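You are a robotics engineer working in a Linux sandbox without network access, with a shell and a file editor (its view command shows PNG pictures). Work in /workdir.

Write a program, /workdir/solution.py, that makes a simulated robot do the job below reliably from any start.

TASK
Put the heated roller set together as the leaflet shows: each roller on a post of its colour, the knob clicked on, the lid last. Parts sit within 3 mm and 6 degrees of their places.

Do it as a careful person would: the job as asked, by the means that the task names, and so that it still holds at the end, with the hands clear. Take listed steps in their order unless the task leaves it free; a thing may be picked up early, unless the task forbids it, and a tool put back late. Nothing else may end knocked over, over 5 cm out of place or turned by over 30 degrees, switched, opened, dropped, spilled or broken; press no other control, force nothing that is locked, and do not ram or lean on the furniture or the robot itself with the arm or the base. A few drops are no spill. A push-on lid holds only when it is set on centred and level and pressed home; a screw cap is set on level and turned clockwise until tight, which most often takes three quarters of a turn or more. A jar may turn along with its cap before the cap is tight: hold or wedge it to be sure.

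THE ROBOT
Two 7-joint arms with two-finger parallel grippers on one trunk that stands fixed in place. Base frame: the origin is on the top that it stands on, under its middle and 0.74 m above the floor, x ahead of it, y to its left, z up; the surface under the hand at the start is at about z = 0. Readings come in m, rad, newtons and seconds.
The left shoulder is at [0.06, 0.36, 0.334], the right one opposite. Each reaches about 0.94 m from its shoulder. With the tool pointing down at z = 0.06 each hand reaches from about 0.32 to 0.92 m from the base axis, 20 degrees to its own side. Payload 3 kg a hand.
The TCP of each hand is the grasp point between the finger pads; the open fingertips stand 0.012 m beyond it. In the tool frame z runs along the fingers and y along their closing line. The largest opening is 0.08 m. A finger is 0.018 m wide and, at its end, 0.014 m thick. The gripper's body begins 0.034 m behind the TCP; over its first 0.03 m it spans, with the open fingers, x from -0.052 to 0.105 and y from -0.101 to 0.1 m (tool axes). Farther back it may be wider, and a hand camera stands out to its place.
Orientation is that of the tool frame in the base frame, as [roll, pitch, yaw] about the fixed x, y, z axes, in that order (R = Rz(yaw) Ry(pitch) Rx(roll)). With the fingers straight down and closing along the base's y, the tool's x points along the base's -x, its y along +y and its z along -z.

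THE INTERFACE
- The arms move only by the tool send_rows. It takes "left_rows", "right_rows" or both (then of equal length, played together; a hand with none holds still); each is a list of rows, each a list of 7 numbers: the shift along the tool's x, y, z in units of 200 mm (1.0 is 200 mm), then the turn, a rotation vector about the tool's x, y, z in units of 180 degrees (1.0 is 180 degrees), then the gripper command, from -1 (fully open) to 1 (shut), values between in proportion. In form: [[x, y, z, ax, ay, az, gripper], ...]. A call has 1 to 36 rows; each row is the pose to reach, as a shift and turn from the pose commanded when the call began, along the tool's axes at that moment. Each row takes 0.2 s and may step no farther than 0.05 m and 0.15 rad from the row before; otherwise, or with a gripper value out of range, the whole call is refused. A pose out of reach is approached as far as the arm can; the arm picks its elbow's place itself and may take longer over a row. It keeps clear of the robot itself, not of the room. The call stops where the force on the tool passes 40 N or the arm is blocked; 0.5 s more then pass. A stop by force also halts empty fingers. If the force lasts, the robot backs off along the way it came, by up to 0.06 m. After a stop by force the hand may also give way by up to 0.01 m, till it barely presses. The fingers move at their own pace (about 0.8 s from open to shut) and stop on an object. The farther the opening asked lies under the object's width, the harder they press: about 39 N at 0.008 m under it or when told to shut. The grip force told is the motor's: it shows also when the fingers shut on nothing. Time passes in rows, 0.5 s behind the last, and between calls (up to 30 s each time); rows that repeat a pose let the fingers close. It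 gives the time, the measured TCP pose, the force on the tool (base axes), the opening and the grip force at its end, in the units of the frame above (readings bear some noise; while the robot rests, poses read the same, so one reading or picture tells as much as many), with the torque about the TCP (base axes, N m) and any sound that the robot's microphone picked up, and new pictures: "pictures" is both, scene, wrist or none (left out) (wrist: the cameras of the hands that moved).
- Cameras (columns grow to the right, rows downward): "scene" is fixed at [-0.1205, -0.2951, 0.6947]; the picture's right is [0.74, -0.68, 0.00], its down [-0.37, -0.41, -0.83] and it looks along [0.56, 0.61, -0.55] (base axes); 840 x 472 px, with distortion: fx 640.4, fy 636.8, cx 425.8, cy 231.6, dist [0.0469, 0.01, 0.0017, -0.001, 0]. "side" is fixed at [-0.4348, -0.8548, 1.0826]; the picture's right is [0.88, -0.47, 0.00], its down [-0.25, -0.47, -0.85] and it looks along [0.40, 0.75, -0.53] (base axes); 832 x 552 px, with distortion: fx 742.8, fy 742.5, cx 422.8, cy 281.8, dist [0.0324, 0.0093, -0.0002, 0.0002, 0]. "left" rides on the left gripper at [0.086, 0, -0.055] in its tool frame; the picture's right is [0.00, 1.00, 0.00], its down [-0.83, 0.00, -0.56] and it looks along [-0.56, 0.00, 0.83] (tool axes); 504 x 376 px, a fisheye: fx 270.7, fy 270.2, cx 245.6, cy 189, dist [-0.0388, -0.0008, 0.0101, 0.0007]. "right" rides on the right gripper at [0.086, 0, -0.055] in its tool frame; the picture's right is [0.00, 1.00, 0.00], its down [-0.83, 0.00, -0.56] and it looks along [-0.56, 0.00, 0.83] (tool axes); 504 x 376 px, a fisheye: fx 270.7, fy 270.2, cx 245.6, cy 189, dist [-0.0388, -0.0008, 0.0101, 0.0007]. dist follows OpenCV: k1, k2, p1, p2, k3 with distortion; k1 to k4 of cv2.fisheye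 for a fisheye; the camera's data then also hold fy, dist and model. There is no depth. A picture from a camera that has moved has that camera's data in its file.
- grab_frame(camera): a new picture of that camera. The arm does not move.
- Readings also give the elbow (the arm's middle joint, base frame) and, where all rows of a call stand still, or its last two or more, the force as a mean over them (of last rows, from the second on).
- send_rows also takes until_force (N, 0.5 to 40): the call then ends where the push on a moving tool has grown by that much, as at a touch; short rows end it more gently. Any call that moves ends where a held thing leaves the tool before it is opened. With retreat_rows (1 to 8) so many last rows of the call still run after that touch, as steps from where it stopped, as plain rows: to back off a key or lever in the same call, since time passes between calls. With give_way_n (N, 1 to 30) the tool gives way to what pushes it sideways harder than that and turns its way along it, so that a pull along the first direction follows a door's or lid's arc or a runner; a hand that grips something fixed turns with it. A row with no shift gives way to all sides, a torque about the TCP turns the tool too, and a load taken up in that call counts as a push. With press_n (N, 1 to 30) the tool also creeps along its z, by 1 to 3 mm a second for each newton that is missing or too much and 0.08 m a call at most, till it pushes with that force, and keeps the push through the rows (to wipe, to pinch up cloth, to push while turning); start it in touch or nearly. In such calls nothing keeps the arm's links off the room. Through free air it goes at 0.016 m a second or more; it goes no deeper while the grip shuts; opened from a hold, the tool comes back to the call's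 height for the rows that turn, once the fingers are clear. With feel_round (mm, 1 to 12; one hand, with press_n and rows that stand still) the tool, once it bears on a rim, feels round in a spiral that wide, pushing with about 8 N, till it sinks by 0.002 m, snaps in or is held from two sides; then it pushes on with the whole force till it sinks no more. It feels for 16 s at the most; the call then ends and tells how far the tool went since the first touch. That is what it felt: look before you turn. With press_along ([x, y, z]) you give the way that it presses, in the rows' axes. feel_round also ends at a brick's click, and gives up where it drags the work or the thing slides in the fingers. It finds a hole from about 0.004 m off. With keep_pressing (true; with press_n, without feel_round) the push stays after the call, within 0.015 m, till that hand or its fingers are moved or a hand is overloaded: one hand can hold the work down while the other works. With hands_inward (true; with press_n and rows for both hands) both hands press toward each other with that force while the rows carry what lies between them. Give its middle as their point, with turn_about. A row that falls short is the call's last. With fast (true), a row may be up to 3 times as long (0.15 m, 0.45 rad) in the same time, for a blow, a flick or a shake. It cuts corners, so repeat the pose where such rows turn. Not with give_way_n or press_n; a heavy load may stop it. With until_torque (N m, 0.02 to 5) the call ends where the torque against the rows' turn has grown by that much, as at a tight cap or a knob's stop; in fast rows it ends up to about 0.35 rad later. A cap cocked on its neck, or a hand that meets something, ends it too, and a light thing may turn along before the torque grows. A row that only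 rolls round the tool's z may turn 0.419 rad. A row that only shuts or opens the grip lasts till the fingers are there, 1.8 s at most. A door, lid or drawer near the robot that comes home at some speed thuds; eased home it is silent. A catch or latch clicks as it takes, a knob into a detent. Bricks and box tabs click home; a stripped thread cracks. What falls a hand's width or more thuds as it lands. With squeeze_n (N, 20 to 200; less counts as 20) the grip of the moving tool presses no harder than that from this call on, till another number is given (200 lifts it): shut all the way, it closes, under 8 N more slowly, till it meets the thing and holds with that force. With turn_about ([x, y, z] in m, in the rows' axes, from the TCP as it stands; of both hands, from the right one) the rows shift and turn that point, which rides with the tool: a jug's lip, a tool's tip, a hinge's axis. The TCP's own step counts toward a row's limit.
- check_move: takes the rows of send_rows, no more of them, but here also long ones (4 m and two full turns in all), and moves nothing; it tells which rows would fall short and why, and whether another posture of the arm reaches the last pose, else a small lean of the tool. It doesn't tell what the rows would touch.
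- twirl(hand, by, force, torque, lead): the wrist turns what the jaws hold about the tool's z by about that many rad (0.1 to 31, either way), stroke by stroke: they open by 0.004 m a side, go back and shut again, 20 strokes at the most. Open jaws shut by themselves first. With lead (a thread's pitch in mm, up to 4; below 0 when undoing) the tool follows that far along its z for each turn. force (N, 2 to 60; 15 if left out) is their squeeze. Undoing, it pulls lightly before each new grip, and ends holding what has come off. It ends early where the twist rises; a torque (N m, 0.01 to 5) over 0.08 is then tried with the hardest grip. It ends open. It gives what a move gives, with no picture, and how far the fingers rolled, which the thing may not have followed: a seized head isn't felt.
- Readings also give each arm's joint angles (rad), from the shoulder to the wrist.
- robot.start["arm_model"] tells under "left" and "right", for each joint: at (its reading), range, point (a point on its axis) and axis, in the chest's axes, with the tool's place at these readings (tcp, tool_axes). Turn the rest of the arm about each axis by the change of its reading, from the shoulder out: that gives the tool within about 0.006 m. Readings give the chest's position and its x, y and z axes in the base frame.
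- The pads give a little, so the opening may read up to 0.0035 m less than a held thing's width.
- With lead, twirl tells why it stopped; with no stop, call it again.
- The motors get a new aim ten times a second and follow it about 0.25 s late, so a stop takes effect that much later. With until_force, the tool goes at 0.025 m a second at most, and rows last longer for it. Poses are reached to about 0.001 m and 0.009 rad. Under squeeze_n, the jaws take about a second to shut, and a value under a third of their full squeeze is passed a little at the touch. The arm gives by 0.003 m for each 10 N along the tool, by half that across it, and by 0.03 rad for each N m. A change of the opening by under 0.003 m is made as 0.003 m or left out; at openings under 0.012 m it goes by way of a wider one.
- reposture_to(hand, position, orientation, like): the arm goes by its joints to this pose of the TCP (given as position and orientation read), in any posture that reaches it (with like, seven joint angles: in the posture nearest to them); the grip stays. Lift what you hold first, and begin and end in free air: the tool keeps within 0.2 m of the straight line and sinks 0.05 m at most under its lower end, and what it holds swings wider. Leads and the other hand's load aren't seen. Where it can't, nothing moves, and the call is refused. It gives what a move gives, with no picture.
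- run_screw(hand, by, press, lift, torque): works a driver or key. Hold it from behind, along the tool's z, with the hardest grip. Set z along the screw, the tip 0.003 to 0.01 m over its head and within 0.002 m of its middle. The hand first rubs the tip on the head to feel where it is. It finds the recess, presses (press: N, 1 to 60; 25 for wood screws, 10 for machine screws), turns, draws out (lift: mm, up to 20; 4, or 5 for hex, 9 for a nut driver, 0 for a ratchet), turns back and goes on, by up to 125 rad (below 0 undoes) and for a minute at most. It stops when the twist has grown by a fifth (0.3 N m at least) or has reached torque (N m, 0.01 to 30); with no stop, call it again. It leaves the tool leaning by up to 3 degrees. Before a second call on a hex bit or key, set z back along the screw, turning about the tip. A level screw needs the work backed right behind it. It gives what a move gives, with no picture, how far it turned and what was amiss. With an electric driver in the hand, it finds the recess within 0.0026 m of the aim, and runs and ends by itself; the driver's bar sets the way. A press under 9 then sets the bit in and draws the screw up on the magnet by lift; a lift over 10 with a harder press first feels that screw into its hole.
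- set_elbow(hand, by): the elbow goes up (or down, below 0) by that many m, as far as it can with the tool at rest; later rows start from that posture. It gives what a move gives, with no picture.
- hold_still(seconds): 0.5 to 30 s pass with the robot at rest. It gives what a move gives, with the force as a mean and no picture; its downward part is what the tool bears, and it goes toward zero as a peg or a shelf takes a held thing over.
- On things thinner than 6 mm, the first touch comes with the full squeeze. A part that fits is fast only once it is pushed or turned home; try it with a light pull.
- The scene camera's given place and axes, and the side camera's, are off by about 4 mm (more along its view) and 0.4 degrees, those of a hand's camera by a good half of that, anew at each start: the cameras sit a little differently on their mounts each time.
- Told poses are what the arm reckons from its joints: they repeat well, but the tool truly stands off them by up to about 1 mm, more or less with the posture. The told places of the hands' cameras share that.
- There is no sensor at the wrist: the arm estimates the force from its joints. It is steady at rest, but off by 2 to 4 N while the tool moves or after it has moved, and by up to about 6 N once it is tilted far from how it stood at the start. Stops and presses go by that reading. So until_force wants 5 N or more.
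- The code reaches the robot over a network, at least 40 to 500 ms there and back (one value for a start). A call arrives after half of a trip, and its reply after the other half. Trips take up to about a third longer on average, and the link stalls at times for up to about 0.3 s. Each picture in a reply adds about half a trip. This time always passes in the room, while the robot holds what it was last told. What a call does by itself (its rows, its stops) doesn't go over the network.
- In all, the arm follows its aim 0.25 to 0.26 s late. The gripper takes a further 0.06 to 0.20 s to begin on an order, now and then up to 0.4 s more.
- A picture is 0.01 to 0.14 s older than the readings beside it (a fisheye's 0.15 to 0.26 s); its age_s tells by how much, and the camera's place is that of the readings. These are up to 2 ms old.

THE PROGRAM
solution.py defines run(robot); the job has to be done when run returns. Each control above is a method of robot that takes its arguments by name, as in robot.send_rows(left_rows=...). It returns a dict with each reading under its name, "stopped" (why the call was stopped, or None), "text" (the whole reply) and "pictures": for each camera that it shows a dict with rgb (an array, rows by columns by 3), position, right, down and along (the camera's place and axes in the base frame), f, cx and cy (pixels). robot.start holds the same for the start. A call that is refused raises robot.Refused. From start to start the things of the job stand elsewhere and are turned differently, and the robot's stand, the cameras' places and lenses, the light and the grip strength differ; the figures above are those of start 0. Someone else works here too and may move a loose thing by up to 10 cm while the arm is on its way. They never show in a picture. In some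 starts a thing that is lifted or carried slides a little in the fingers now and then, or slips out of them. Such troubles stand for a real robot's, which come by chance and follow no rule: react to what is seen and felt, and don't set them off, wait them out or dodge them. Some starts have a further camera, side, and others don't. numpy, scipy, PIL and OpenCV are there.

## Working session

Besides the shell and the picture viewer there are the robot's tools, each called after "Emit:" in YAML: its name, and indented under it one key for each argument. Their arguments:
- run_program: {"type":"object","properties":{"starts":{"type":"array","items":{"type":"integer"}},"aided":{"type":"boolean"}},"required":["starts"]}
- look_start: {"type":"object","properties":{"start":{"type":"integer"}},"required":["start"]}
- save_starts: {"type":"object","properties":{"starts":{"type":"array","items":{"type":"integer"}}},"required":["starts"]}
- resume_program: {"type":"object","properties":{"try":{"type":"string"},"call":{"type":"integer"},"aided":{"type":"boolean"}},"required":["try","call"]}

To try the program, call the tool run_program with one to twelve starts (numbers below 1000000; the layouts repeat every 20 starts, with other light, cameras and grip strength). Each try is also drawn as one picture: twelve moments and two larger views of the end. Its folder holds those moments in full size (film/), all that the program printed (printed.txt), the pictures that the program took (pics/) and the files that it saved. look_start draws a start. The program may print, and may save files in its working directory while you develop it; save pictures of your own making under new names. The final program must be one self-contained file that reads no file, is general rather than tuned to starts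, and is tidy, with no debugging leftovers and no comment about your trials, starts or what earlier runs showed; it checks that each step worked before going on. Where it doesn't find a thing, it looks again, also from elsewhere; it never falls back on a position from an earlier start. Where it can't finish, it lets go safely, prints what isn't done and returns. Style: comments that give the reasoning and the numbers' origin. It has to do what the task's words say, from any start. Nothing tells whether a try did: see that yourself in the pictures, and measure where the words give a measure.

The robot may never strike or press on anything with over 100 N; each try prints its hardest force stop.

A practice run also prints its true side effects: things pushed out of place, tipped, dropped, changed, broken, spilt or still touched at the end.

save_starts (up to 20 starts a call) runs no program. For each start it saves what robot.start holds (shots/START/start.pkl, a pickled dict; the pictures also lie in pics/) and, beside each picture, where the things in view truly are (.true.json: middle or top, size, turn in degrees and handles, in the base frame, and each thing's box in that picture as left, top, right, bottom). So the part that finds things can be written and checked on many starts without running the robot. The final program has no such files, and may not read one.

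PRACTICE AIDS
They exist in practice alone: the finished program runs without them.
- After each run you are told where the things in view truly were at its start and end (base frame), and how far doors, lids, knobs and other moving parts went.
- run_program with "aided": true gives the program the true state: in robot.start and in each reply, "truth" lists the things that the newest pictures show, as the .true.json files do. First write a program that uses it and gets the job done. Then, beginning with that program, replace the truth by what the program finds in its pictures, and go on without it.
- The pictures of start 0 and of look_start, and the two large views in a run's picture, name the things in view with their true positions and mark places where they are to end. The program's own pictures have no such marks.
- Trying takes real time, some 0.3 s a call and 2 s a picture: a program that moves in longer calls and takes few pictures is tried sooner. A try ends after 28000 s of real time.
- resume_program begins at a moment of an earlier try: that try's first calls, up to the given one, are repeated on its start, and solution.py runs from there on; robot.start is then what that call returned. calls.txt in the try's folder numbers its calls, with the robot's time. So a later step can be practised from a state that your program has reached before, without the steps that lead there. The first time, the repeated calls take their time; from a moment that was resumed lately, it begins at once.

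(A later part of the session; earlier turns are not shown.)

Emit:
run_program:
  starts: [6,0,3,9]
  aided: true

```text
start 6: the program ran to its end; ended at 209 s after 121 calls; force stops 0; side effects: none; picture: runs/007_start6/film.png
truly, at the start (base frame, m): large heated roller middle [0.225, 0.182, 0.043], turned -90.0 degrees; large heated roller middle [0.297, 0.251, 0.043], turned -90.0 degrees; large heated roller middle [0.441, 0.32, 0.043], turned -90.0 degrees; large heated roller middle [0.441, 0.182, 0.043], turned -90.0 degrees; medium heated roller middle [0.225, 0.32, 0.043], turned -90.0 degrees; medium heated roller middle [0.297, 0.182, 0.043], turned -90.0 degrees; medium heated roller middle [0.369, 0.251, 0.043], turned -90.0 degrees; medium heated roller middle [0.441, 0.251, 0.043], turned -90.0 degrees; small heated roller middle [0.225, 0.251, 0.043], turned -90.0 degrees; small heated roller middle [0.297, 0.32, 0.043], turned -90.0 degrees; small heated roller middle [0.369, 0.32, 0.043], turned -90.0 degrees; small heated roller middle [0.369, 0.182, 0.043], turned -90.0 degrees; claw clip middle [0.24, 0.59, 0.035], turned -90.0 degrees; claw clip middle [0.24, 0.53, 0.035], turned -90.0 degrees; claw clip middle [0.24, 0.47, 0.035], turned -90.0 degrees; claw clip middle [0.24, 0.41, 0.035], turned -90.0 degrees
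truly, at the end (base frame, m): large heated roller middle [0.465, 0.447, 0.083], turned 4.0 degrees; large heated roller middle [0.465, 0.494, 0.083], turned -21.0 degrees; large heated roller middle [0.466, 0.588, 0.083], turned -39.0 degrees; large heated roller middle [0.465, 0.54, 0.083], turned -21.0 degrees; medium heated roller middle [0.225, 0.32, 0.043], turned -90.0 degrees; medium heated roller middle [0.422, 0.494, 0.083], turned -15.0 degrees; medium heated roller middle [0.422, 0.588, 0.083], turned -33.0 degrees; medium heated roller middle [0.422, 0.541, 0.083], turned -35.0 degrees; small heated roller middle [0.225, 0.251, 0.043], turned -90.0 degrees; small heated roller middle [0.384, 0.494, 0.083], turned -80.0 degrees; small heated roller middle [0.384, 0.588, 0.083], turned -83.0 degrees; small heated roller middle [0.385, 0.541, 0.083], turned -60.0 degrees; claw clip middle [0.24, 0.59, 0.035], turned -90.0 degrees; claw clip middle [0.24, 0.53, 0.035], turned -90.0 degrees; claw clip middle [0.24, 0.47, 0.035], turned -90.0 degrees; claw clip middle [0.24, 0.41, 0.035], turned -90.0 degrees
2  0.069] err [ 0.2 -0.6  0.7] [-0.19  0.03  0.16] F [-1.1, 0.7, 0.3] w 0.0361 q [0.017, -0.042, 0.157, 2.978, 0.023, 0.555, -0.014] None
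go [0.297 0.32  0.069] err [ 0.1 -0.7  0.7] [-0.21 -0.08  0.16] F [-1.1, 0.5, 0.5] w 0.023 q [0.017, -0.044, 0.157, 2.978, 0.024, 0.555, -0.016] None
lean 20 width 0.023 34.1
go [0.297 0.32  0.19 ] err [-0.7  0.1  1.3] [-0.19  0.03  0.05] F [0.2, 0.3, 0.3] w 0.023 q [0.049, -0.536, 0.133, 2.946, 0.075, 1.077, -0.063] None
held lift small (0.297, 0.32) [-0.3  0.9 -0.3] 1 0.023
go [0.384 0.494 0.19 ] err [-0.2  0.5 -0.4] [-0.36 -0.12  0.15] F [-1.4, -0.6, 0.9] w 0.023 q [-0.244, -0.171, -0.103, 2.628, -0.147, 1.019, -0.244] None
go [0.384 0.494 0.167] err [-0.5  0.   0. ] [-0.36 -0.18  0.04] F [-0.4, 0.1, 0.7] w 0.023 q [-0.244, -0.117, -0.105, 2.644, -0.148, 0.948, -0.239] None
held hover small (0.297, 0.32) [ 0.5  0.  -0. ] 1 0.023
go [0.384 0.494 0.105] err [-0.1 -0.1  4.2] [-0.36 -0.18  0.04] F [-0.5, 0.1, 2.9] w 0.023 q [-0.244, 0.045, -0.11, 2.658, -0.154, 0.771, -0.227] stopped in row 13 (left hand): the force on the tool changed by as much as was asked; the commanded pose now lies on the row's line, as far along as the tool got
clock: 206.7
left_position: [0.3839, 0.4939, 0.1092]
left_orientation: [-3.135, -0.346, 3.14]
left_contact_force: [-0.5, 0.1, 2.9]
left_ft_torque: [-0.16, -0.05, 0.05]
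left_width: 0.023
left_grasp_force: 33.9
left_joint angles: [-0.244, 0.045, -0.11, 2.658, -0.154, 0.771, -0.227]
left_elbow: [0.1511, 0.3919, 0.646]
right_position: [0.4498, -0.249, 0.2995]
right_orientation: [3.141, 0.0, 3.14]
right_contact_force: [-0.2, 0.6, -0.1]
right_ft_torque: [-0.01, -0.34, -0.09]
right_width: 0.08
right_grasp_force: 0.0
right_joint angles: [0.351, -0.396, -0.07, 2.571, -0.033, 0.965, 0.305]
right_elbow: [0.0188, -0.3811, 0.657]
left joints allow a turn about the tool's z of: [3.316, -2.269]
chest position: [-0.0001, -0.0002, 0.3338]
chest axes: [[1.0, 0.0, 0.0], [0.0, 1.0, 0.0], [0.0, 0.0, 1.0]]
stopped in row 13 (left hand): the force on the tool changed by as much as was asked; the commanded pose now lies on the row's line, as far along as the tool got
stop z 0.1092
go [0.3839 0.4939 0.1092] err [ 0.   0.  -0.1] [0. 0. 0.] F [-0.5, 0.0, 2.5] w 0.0278 q [-0.244, 0.045, -0.11, 2.658, -0.154, 0.771, -0.227] None
go [0.3839 0.4939 0.1492] err [ 0.1 -0.4  0.9] [-0.05 -0.11  0.02] F [-0.2, -1.3, 1.0] w 0.0278 q [-0.241, -0.073, -0.108, 2.653, -0.15, 0.894, -0.234] None
placed small [0.384, 0.494, 0.083] 0

start 0: the program ran to its end; ended at 257 s after 122 calls; force stops 1, the hardest at 40 N; side effects: none; picture: runs/007_start0/film.png
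truly, at the start (base frame, m): large heated roller middle [0.225, 0.182, 0.043], turned -90.0 degrees; large heated roller middle [0.297, 0.251, 0.043], turned -90.0 degrees; large heated roller middle [0.441, 0.32, 0.043], turned -90.0 degrees; large heated roller middle [0.441, 0.182, 0.043], turned -90.0 degrees; medium heated roller middle [0.225, 0.32, 0.043], turned -90.0 degrees; medium heated roller middle [0.297, 0.182, 0.043], turned -90.0 degrees; medium heated roller middle [0.369, 0.251, 0.043], turned -90.0 degrees; medium heated roller middle [0.441, 0.251, 0.043], turned -90.0 degrees; small heated roller middle [0.225, 0.251, 0.043], turned -90.0 degrees; small heated roller middle [0.297, 0.32, 0.043], turned -90.0 degrees; small heated roller middle [0.369, 0.32, 0.043], turned -90.0 degrees; small heated roller middle [0.369, 0.182, 0.043], turned -90.0 degrees; claw clip middle [0.24, 0.59, 0.035], turned -90.0 degrees; claw clip middle [0.24, 0.53, 0.035], turned -90.0 degrees; claw clip middle [0.24, 0.47, 0.035], turned -90.0 degrees; claw clip middle [0.24, 0.41, 0.035], turned -90.0 degrees
truly, at the end (base frame, m): large heated roller middle [0.465, 0.446, 0.083], turned 2.0 degrees; large heated roller middle [0.465, 0.494, 0.083], turned -21.0 degrees; large heated roller middle [0.465, 0.587, 0.083], turned -38.0 degrees; large heated roller middle [0.466, 0.541, 0.083], turned -21.0 degrees; medium heated roller middle [0.225, 0.32, 0.043], turned -90.0 degrees; medium heated roller middle [0.422, 0.494, 0.083], turned -15.0 degrees; medium heated roller middle [0.422, 0.588, 0.083], turned -33.0 degrees; medium heated roller middle [0.422, 0.541, 0.083], turned -35.0 degrees; small heated roller middle [0.225, 0.251, 0.043],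 turned -90.0 degrees; small heated roller middle [0.384, 0.493, 0.083], turned -79.0 degrees; small heated roller middle [0.384, 0.588, 0.083], turned -82.0 degrees; small heated roller middle [0.384, 0.54, 0.083], turned -60.0 degrees; claw clip middle [0.24, 0.59, 0.035], turned -90.0 degrees; claw clip middle [0.24, 0.53, 0.035], turned -90.0 degrees; claw clip middle [0.24, 0.47, 0.035], turned -90.0 degrees; claw clip middle [0.24, 0.41, 0.035], turned -90.0 degrees
01  0.11 -0.3 ] F [0.0, -1.7, 2.3] w 0.0357 q [-0.806, -0.075, 1.026, 2.979, 0.143, 0.557, -0.101] None
go [0.297 0.32  0.069] err [-1.4  0.2  0.1] [-0.03  0.   -0.35] F [0.1, -1.8, 2.3] w 0.0232 q [-0.805, -0.077, 1.025, 2.979, 0.147, 0.557, -0.103] None
lean 20 width 0.0232 38.7
go [0.297 0.32  0.19 ] err [-1.6 -0.5  0.4] [-0.09  0.01 -0.34] F [0.2, -2.4, -0.9] w 0.0232 q [-0.503, -0.688, 0.773, 2.927, 0.461, 1.169, -0.386] None
held lift small (0.297, 0.32) [ 1.6 -0.5 -0.4] 0 0.0232
go [0.384 0.494 0.19 ] err [-1.4 -0.6  0.3] [ 0.19 -0.   -0.04] F [0.5, -1.2, 0.4] w 0.0232 q [-1.019, -0.229, 0.691, 2.635, 0.021, 1.011, -0.38] None
go [0.384 0.494 0.167] err [-1.2 -0.3  0.5] [-0.09 -0.18 -0.06] F [0.0, -0.6, 1.4] w 0.0232 q [-1.03, -0.157, 0.698, 2.651, -0.019, 0.937, -0.342] None
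held hover small (0.297, 0.32) [ 1.2 -0.7 -0.5] 0 0.0232
go [0.384 0.494 0.105] err [-1.  -0.1  4.1] [-0.09 -0.18 -0.06] F [0.5, -0.3, 2.6] w 0.0232 q [-1.047, 0.056, 0.682, 2.662, -0.22, 0.775, -0.178] stopped in row 13 (left hand): the force on the tool changed by as much as was asked; the commanded pose now lies on the row's line, as far along as the tool got
clock: 253.6
left_position: [0.383, 0.4939, 0.1091]
left_orientation: [-3.14, -0.346, 3.14]
left_contact_force: [0.5, -0.3, 2.6]
left_ft_torque: [0.07, 0.03, 0.15]
left_width: 0.0232
left_grasp_force: 38.5
left_joint angles: [-1.047, 0.056, 0.682, 2.662, -0.22, 0.775, -0.178]
left_elbow: [0.1462, 0.4049, 0.6458]
right_position: [0.4505, -0.2497, 0.2989]
right_orientation: [3.142, 0.0, 3.14]
right_contact_force: [-2.3, 1.3, -1.4]
right_ft_torque: [-0.06, -0.14, 0.05]
right_width: 0.08
right_grasp_force: 0.1
right_joint angles: [0.365, -0.394, -0.087, 2.571, -0.04, 0.963, 0.309]
right_elbow: [0.0201, -0.3828, 0.657]
left joints allow a turn about the tool's z of: [3.491, -2.269]
chest position: [0.0001, 0.0001, 0.334]
chest axes: [[1.0, 0.0, 0.0], [0.0, 1.0, 0.0], [0.0, 0.0, 1.0]]
stops so far: 1, the hardest at 40 N
stopped in row 13 (left hand): the force on the tool changed by as much as was asked; the commanded pose now lies on the row's line, as far along as the tool got
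stop z 0.1091
go [0.383  0.4939 0.1091] err [-0.1  0.  -0.1] [0. 0. 0.] F [0.3, -0.3, 2.1] w 0.0283 q [-1.047, 0.056, 0.682, 2.662, -0.22, 0.775, -0.178] None
go [0.383  0.4939 0.1491] err [ 0.1 -1.1  0.4] [-0.   -0.11  0.  ] F [1.0, -0.7, -0.6] w 0.0283 q [-1.021, -0.096, 0.686, 2.66, -0.068, 0.883, -0.298] None
placed small [0.384, 0.493, 0.083] 0

start 3: the program ran to its end; ended at 191 s after 117 calls; force stops 0; side effects: none; picture: runs/007_start3/film.png
truly, at the start (base frame, m): large heated roller middle [0.225, 0.182, 0.043], turned -90.0 degrees; large heated roller middle [0.297, 0.251, 0.043], turned -90.0 degrees; large heated roller middle [0.441, 0.32, 0.043], turned -90.0 degrees; large heated roller middle [0.441, 0.182, 0.043], turned -90.0 degrees; medium heated roller middle [0.225, 0.32, 0.043], turned -90.0 degrees; medium heated roller middle [0.297, 0.182, 0.043], turned -90.0 degrees; medium heated roller middle [0.369, 0.251, 0.043], turned -90.0 degrees; medium heated roller middle [0.441, 0.251, 0.043], turned -90.0 degrees; small heated roller middle [0.225, 0.251, 0.043], turned -90.0 degrees; small heated roller middle [0.297, 0.32, 0.043], turned -90.0 degrees; small heated roller middle [0.369, 0.32, 0.043], turned -90.0 degrees; small heated roller middle [0.369, 0.182, 0.043], turned -90.0 degrees; claw clip middle [0.24, 0.59, 0.035], turned -90.0 degrees; claw clip middle [0.24, 0.53, 0.035], turned -90.0 degrees; claw clip middle [0.24, 0.47, 0.035], turned -90.0 degrees; claw clip middle [0.24, 0.41, 0.035], turned -90.0 degrees
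truly, at the end (base frame, m): large heated roller middle [0.465, 0.447, 0.083], turned 7.0 degrees; large heated roller middle [0.465, 0.494, 0.083], turned -21.0 degrees; large heated roller middle [0.466, 0.588, 0.083], turned -39.0 degrees; large heated roller middle [0.465, 0.54, 0.083], turned -21.0 degrees; medium heated roller middle [0.225, 0.32, 0.043], turned -90.0 degrees; medium heated roller middle [0.298, 0.182, 0.043], turned -75.0 degrees; medium heated roller middle [0.422, 0.588, 0.083], turned -33.0 degrees; medium heated roller middle [0.422, 0.541, 0.083], turned -36.0 degrees; small heated roller middle [0.225, 0.251, 0.043], turned -90.0 degrees; small heated roller middle [0.385, 0.494, 0.083], turned -80.0 degrees; small heated roller middle [0.384, 0.588, 0.083], turned -82.0 degrees; small heated roller middle [0.384, 0.54, 0.083], turned -60.0 degrees; claw clip middle [0.24, 0.59, 0.035], turned -90.0 degrees; claw clip middle [0.24, 0.53, 0.035], turned -90.0 degrees; claw clip middle [0.24, 0.47, 0.035], turned -90.0 degrees; claw clip middle [0.24, 0.41, 0.035], turned -90.0 degrees
0.297 0.32  0.069] err [-0.6  0.4 -0.7] [-0.09  0.01 -0.11] F [-0.3, 1.5, -0.7] w 0.0361 q [-0.194, -0.038, 0.372, 2.978, 0.033, 0.55, -0.026] None
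go [0.297 0.32  0.069] err [-0.5  0.5 -0.6] [-0.09  0.01 -0.11] F [-0.3, 1.5, -0.6] w 0.0235 q [-0.194, -0.04, 0.372, 2.979, 0.035, 0.55, -0.026] None
lean 20 width 0.0235 32.6
go [0.297 0.32  0.19 ] err [ 0.1 -0.3 -0.4] [-0.09  0.01 -0.11] F [0.5, -1.4, -1.5] w 0.0235 q [-0.134, -0.548, 0.346, 2.943, 0.188, 1.082, -0.155] None
held lift small (0.297, 0.32) [ 0.9 -0.7  0.4] 1 0.0235
go [0.384 0.494 0.19 ] err [ 0.1  0.4 -0.3] [-0.03 -0.    0.1 ] F [-1.0, 0.4, -1.3] w 0.0235 q [-0.468, -0.169, 0.126, 2.628, -0.11, 1.016, -0.271] None
go [0.384 0.494 0.167] err [ 0.   0.1 -0.7] [-0.09 -0.    0.12] F [0.5, 0.3, -1.7] w 0.0235 q [-0.469, -0.113, 0.126, 2.644, -0.124, 0.944, -0.255] None
held hover small (0.297, 0.32) [ 0.  -0.1  0.7] 1 0.0235
go [0.384 0.494 0.105] err [0.1 0.1 3.3] [-0.09 -0.    0.12] F [0.9, 1.4, 1.3] w 0.0235 q [-0.471, 0.051, 0.115, 2.656, -0.176, 0.773, -0.206] stopped in row 13 (left hand): the force on the tool changed by as much as was asked; the commanded pose now lies on the row's line, as far along as the tool got
clock: 188.9
left_position: [0.3841, 0.4941, 0.1083]
left_orientation: [-3.14, -0.349, -3.14]
left_contact_force: [0.9, 1.4, 1.3]
left_ft_torque: [-0.06, 0.21, -0.12]
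left_width: 0.0235
left_grasp_force: 31.7
left_joint angles: [-0.471, 0.051, 0.115, 2.656, -0.176, 0.773, -0.206]
left_elbow: [0.1509, 0.396, 0.646]
right_position: [0.45, -0.2493, 0.2995]
right_orientation: [-3.142, 0.0, -3.142]
right_contact_force: [-0.2, 0.4, -0.2]
right_ft_torque: [-0.15, -0.2, 0.05]
right_width: 0.0801
right_grasp_force: 0.0
right_joint angles: [0.401, -0.396, -0.12, 2.571, -0.058, 0.967, 0.321]
right_elbow: [0.021, -0.387, 0.6571]
left joints allow a turn about the tool's z of: [3.316, -2.269]
chest position: [-0.0001, -0.0, 0.3342]
chest axes: [[1.0, 0.0, 0.0], [0.0, 1.0, 0.0], [0.0, 0.0, 1.0]]
stopped in row 13 (left hand): the force on the tool changed by as much as was asked; the commanded pose now lies on the row's line, as far along as the tool got
stop z 0.1083
go [0.3841 0.4941 0.1083] err [ 0.   0.  -0.1] [0. 0. 0.] F [0.8, 1.2, 0.8] w 0.0283 q [-0.471, 0.051, 0.115, 2.656, -0.176, 0.773, -0.204] None
go [0.3841 0.4941 0.1483] err [-0.4 -0.4  0.2] [0. 0. 0.] F [-0.1, 1.2, -1.8] w 0.0283 q [-0.463, -0.068, 0.117, 2.653, -0.138, 0.89, -0.241] None
placed small [0.385, 0.494, 0.083] 0

start 9: the program ran to its end; ended at 191 s after 122 calls; force stops 0; side effects: none; picture: runs/007_start9/film.png
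truly, at the start (base frame, m): large heated roller middle [0.225, 0.182, 0.043], turned -90.0 degrees; large heated roller middle [0.297, 0.251, 0.043], turned -90.0 degrees; large heated roller middle [0.441, 0.32, 0.043], turned -90.0 degrees; large heated roller middle [0.441, 0.182, 0.043], turned -90.0 degrees; medium heated roller middle [0.225, 0.32, 0.043], turned -90.0 degrees; medium heated roller middle [0.297, 0.182, 0.043], turned -90.0 degrees; medium heated roller middle [0.369, 0.251, 0.043], turned -90.0 degrees; medium heated roller middle [0.441, 0.251, 0.043], turned -90.0 degrees; small heated roller middle [0.225, 0.251, 0.043], turned -90.0 degrees; small heated roller middle [0.297, 0.32, 0.043], turned -90.0 degrees; small heated roller middle [0.369, 0.32, 0.043], turned -90.0 degrees; small heated roller middle [0.369, 0.182, 0.043], turned -90.0 degrees; claw clip middle [0.24, 0.59, 0.035], turned -90.0 degrees; claw clip middle [0.24, 0.53, 0.035], turned -90.0 degrees; claw clip middle [0.24, 0.47, 0.035], turned -90.0 degrees; claw clip middle [0.24, 0.41, 0.035], turned -90.0 degrees
truly, at the end (base frame, m): large heated roller middle [0.465, 0.447, 0.083], turned 2.0 degrees; large heated roller middle [0.465, 0.494, 0.083], turned -22.0 degrees; large heated roller middle [0.465, 0.588, 0.083], turned -39.0 degrees; large heated roller middle [0.465, 0.541, 0.083], turned -21.0 degrees; medium heated roller middle [0.225, 0.32, 0.043], turned -90.0 degrees; medium heated roller middle [0.421, 0.494, 0.083], turned -15.0 degrees; medium heated roller middle [0.422, 0.588, 0.083], turned -34.0 degrees; medium heated roller middle [0.421, 0.541, 0.083], turned -36.0 degrees; small heated roller middle [0.225, 0.251, 0.043],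 turned -90.0 degrees; small heated roller middle [0.384, 0.493, 0.083], turned -80.0 degrees; small heated roller middle [0.384, 0.588, 0.083], turned -82.0 degrees; small heated roller middle [0.384, 0.541, 0.083], turned -60.0 degrees; claw clip middle [0.24, 0.59, 0.035], turned -90.0 degrees; claw clip middle [0.24, 0.53, 0.035], turned -90.0 degrees; claw clip middle [0.24, 0.47, 0.035], turned -90.0 degrees; claw clip middle [0.24, 0.41, 0.035], turned -90.0 degrees
.103] None
go [0.297 0.32  0.069] err [-0.5 -0.6 -0.1] [0.01 0.23 0.1 ] F [0.5, 0.8, 1.0] w 0.0362 q [-0.218, -0.04, 0.4, 2.976, 0.038, 0.559, -0.023] None
go [0.297 0.32  0.069] err [-0.6 -0.6  0. ] [0.01 0.23 0.1 ] F [0.5, 0.7, 0.9] w 0.0232 q [-0.218, -0.042, 0.4, 2.976, 0.038, 0.557, -0.024] None
lean 20 width 0.0232 43.1
go [0.297 0.32  0.19 ] err [-1.  -0.2  0.4] [-0.05  0.24  0.12] F [0.8, 1.0, 0.1] w 0.0232 q [-0.122, -0.55, 0.332, 2.941, 0.182, 1.089, -0.148] None
held lift small (0.297, 0.32) [ 0.  -0.8  0.6] 0 0.0232
go [0.384 0.494 0.19 ] err [-0.6  0.2  0. ] [-0.19 -0.12 -0.31] F [0.7, -0.2, 1.2] w 0.0232 q [-0.452, -0.175, 0.11, 2.634, -0.112, 1.012, -0.278] None
go [0.384 0.494 0.167] err [-0.6 -0.4 -0.2] [-0.19 -0.23 -0.31] F [0.4, 0.2, 1.1] w 0.0232 q [-0.452, -0.119, 0.108, 2.648, -0.126, 0.942, -0.262] None
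held hover small (0.297, 0.32) [ 0.6 -0.6  0.2] 1 0.0232
go [0.384 0.494 0.105] err [-0.1  0.3  3.9] [ 0.09 -0.   -0.24] F [1.0, 2.1, 3.1] w 0.0234 q [-0.454, 0.047, 0.099, 2.658, -0.182, 0.775, -0.206] stopped in row 13 (left hand): the force on the tool changed by as much as was asked; the commanded pose now lies on the row's line, as far along as the tool got
clock: 188.6
left_position: [0.3839, 0.4943, 0.1089]
left_orientation: [3.14, -0.349, 3.138]
left_contact_force: [1.0, 2.1, 3.1]
left_ft_torque: [-0.15, 0.27, 0.19]
left_width: 0.0234
left_grasp_force: 43.7
left_joint angles: [-0.454, 0.047, 0.099, 2.658, -0.182, 0.775, -0.206]
left_elbow: [0.1501, 0.3951, 0.6458]
right_position: [0.4498, -0.2491, 0.2994]
right_orientation: [-3.141, 0.002, 3.14]
right_contact_force: [-0.5, -0.2, 0.3]
right_ft_torque: [0.13, -0.05, 0.02]
right_width: 0.08
right_grasp_force: 0.2
right_joint angles: [0.44, -0.4, -0.157, 2.573, -0.075, 0.965, 0.339]
right_elbow: [0.0218, -0.3919, 0.6571]
left joints allow a turn about the tool's z of: [3.316, -2.269]
chest position: [-0.0, -0.0001, 0.3338]
chest axes: [[1.0, 0.0, 0.0], [0.0, 1.0, 0.0], [0.0, 0.0, 1.0]]
stopped in row 13 (left hand): the force on the tool changed by as much as was asked; the commanded pose now lies on the row's line, as far along as the tool got
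stop z 0.1089
go [0.3839 0.4943 0.1089] err [ 0.4 -0.9  0.2] [0. 0. 0.] F [1.6, 1.2, 2.1] w 0.0282 q [-0.452, 0.047, 0.101, 2.656, -0.18, 0.775, -0.204] None
go [0.3839 0.4943 0.1489] err [-0.3 -1.   0.6] [0. 0. 0.] F [1.3, 1.7, -0.7] w 0.0282 q [-0.445, -0.072, 0.101, 2.655, -0.143, 0.892, -0.239] None
placed small [0.384, 0.493, 0.083] 0
```

```bash
cd /workdir; ls; ls runs; for s in 6 0 3 9; do echo "=== $s"; grep -E 'EVENT|SHORT|HEARD|servo|stop z|placed|lean' runs/007_start$s/printed.txt | cut -c1-220 | head -70; done
```

```text
dev
pics
runs
shots
solution.py
start0
tmp
002_start9
003_start6
004_start6
005_start6
006_start6
007_start0
007_start3
007_start6
007_start9
=== 6
lean 0 width 0.0352 34.1
   servo [-0.1  1.   0.2]
   servo [-0.1 -0.7 -0.1]
   servo [ 0.6  0.1 -0.3]
stop z 0.1086
placed large [0.466, 0.588, 0.083] 0
lean 0 width 0.0347 33.8
stop z 0.1083
placed large [0.465, 0.54, 0.083] 0
lean 15 width 0.0347 33.7
stop z 0.1095
placed large [0.465, 0.494, 0.083] 0
SHORT : [[1.0, 0.0, 0.0], [0.0, 1.0, 0.0], [0.0, 0.0, 1.0]]
lean 20 width 0.0347 34.1
SHORT : [[1.0, 0.0, 0.0], [0.0, 1.0, 0.0], [0.0, 0.0, 1.0]]
stop z 0.1101
placed large [0.465, 0.447, 0.083] 0
lean 0 width 0.0283 34.2
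SHORT : [[1.0, 0.0, 0.0], [0.0, 1.0, 0.0], [0.0, 0.0, 1.0]]
   servo [ 0.  -0.2  0.1]
   servo [ 0.  -0.2  0.1]
SHORT : [[1.0, 0.0, 0.0], [0.0, 1.0, 0.0], [0.0, 0.0, 1.0]]
   servo [ 0.  -0.1  0.1]
stop z 0.1091
placed medium [0.422, 0.588, 0.083] 0
SHORT : [[1.0, 0.0, 0.0], [0.0, 1.0, 0.0], [0.0, 0.0, 1.0]]
lean 0 width 0.0283 33.9
EVENT hover medium (0.441, 0.251) [ 0.3  0.8 -4. ] 1 0.0281
stop z 0.1129
placed medium [0.422, 0.541, 0.083] 0
SHORT : [[1.0, 0.0, 0.0], [0.0, 1.0, 0.0], [0.0, 0.0, 1.0]]
lean 5 width 0.0292 34.2
stop z 0.1089
placed medium [0.422, 0.494, 0.083] 0
lean 0 width 0.023 34.3
   servo [ 0.6 -0.6 -0.1]
   servo [ 0.   0.2 -0.1]
   servo [ 0.   0.2 -0.1]
stop z 0.1084
placed small [0.384, 0.588, 0.083] 0
lean 0 width 0.0232 34.1
stop z 0.1083
placed small [0.385, 0.541, 0.083] 0
lean 20 width 0.023 34.1
stop z 0.1092
placed small [0.384, 0.494, 0.083] 0
=== 0
lean 0 width 0.0352 39.2
   servo [0.4 0.  0.6]
   servo [0.2 0.  0.3]
   servo [-0.6 -0.7 -0.7]
stop z 0.1087
placed large [0.465, 0.588, 0.083] 0
lean 0 width 0.0352 38.7
stop z 0.108
placed large [0.466, 0.541, 0.083] 0
SHORT : [[1.0, 0.0, 0.0], [0.0, 1.0, 0.0], [0.0, 0.0, 1.0]]
lean 15 width 0.0348 39.3
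SHORT : [[1.0, 0.0001, 0.0], [-0.0001, 1.0, 0.0], [0.0, 0.0, 1.0]]
stop z 0.109
placed large [0.465, 0.494, 0.083] 0
lean 20 width 0.0348 38.6
stop z 0.1094
placed large [0.465, 0.446, 0.083] 0
lean 0 width 0.0283 38.8
   servo [ 0.   0.2 -0.3]
   servo [0.  0.1 0.3]
   servo [0.1 0.1 0.4]
stop z 0.1089
placed medium [0.422, 0.588, 0.083] 0
lean 0 width 0.0288 39.1
stop z 0.1081
placed medium [0.422, 0.541, 0.083] 0
lean 5 width 0.0293 39.2
stop z 0.1091
placed medium [0.422, 0.494, 0.083] 0
lean 0 width 0.023 39.2
   servo [0.  0.1 0.1]
   servo [0.  0.1 0.1]
   servo [0.  0.1 0.1]
stop z 0.1095
placed small [0.384, 0.588, 0.083] 0
lean 0 width 0.0238 38.9
stop z 0.1083
placed small [0.384, 0.54, 0.083] 0
lean 20 width 0.0232 38.7
stop z 0.1091
placed small [0.384, 0.493, 0.083] 0
=== 3
lean 0 width 0.0353 32.4
   servo [ 0.  -0.4 -0.2]
   servo [0.3 0.5 0. ]
   servo [-0.1 -0.4 -0.4]
stop z 0.1091
placed large [0.466, 0.588, 0.083] 0
lean 0 width 0.0347 31.7
SHORT : [[1.0, 0.0001, 0.0], [-0.0001, 1.0, 0.0], [0.0, 0.0, 1.0]]
stop z 0.1092
placed large [0.465, 0.54, 0.083] 0
lean 15 width 0.0347 31.4
SHORT : [[1.0, 0.0001, 0.0], [-0.0001, 1.0, 0.0], [0.0, 0.0, 1.0]]
stop z 0.1096
placed large [0.465, 0.494, 0.083] 0
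lean 20 width 0.0347 31.6
stop z 0.11
SHORT : [[1.0, 0.0, 0.0], [0.0, 1.0, 0.0], [0.0, 0.0, 1.0]]
placed large [0.465, 0.447, 0.083] 0
lean 0 width 0.0283 32.3
   servo [ 0.6 -0.2  0.3]
   servo [-0.5  0.3  0. ]
   servo [ 0.5 -0.3 -0.2]
stop z 0.1095
placed medium [0.422, 0.588, 0.083] 0
lean 0 width 0.0283 32.6
stop z 0.1087
placed medium [0.422, 0.541, 0.083] 0
lean 5 width 0.0294 32.5
EVENT lift medium (0.297, 0.182) [   2.     0.  -106.5] 0 0.0
lean 0 width 0.023 32.2
   servo [ 0.2 -0.2 -0.2]
   servo [ 0.2 -0.2 -0.2]
   servo [-0.2  0.6  0.3]
stop z 0.1088
placed small [0.384, 0.588, 0.083] 0
lean 0 width 0.0232 31.6
stop z 0.1087
placed small [0.384, 0.54, 0.083] 0
lean 20 width 0.0235 32.6
stop z 0.1083
placed small [0.385, 0.494, 0.083] 0
=== 9
lean 0 width 0.0358 43.1
   servo [0.1 0.3 0. ]
   servo [ 0.5 -0.5 -0.3]
   servo [-0.9 -0.5  0.9]
stop z 0.1084
placed large [0.465, 0.588, 0.083] 0
lean 0 width 0.0347 42.9
stop z 0.1095
placed large [0.465, 0.541, 0.083] 0
lean 15 width 0.0347 43.3
stop z 0.1103
placed large [0.465, 0.494, 0.083] 0
EVENT moved large (0.225, 0.182) [0.251, 0.172, 0.043] 0
lean 15 width 0.035 42.8
stop z 0.1093
SHORT : [[1.0, 0.0, 0.0], [0.0, 1.0, 0.0], [0.0, 0.0, 1.0]]
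placed large [0.465, 0.447, 0.083] 0
lean 0 width 0.0285 42.8
   servo [ 0.2 -0.4  0.5]
   servo [ 0.1 -0.4  0.4]
   servo [-0.6  0.2 -1. ]
stop z 0.1086
placed medium [0.422, 0.588, 0.083] 0
lean 0 width 0.0282 43.0
stop z 0.1103
placed medium [0.421, 0.541, 0.083] 0
SHORT : [[1.0, 0.0, -0.0001], [0.0, 1.0, 0.0], [0.0001, 0.0, 1.0]]
SHORT : [[1.0, 0.0, 0.0], [0.0, 1.0, 0.0], [0.0, 0.0, 1.0]]
lean 5 width 0.0294 43.1
stop z 0.1093
placed medium [0.421, 0.494, 0.083] 0
lean 0 width 0.0238 42.8
   servo [ 0.1 -0.7 -0.3]
   servo [ 0.   0.5 -0.1]
   servo [ 0.  -0.4  0.5]
SHORT : [[1.0, 0.0, 0.0001], [0.0, 1.0, 0.0001], [-0.0001, -0.0001, 1.0]]
stop z 0.1079
SHORT : [[1.0, 0.0, 0.0], [0.0, 1.0, 0.0], [0.0, 0.0, 1.0]]
placed small [0.384, 0.588, 0.083] 0
lean 0 width 0.023 43.0
stop z 0.1093
placed small [0.384, 0.541, 0.083] 0
lean 20 width 0.0232 43.1
stop z 0.1089
placed small [0.384, 0.493, 0.083] 0
```

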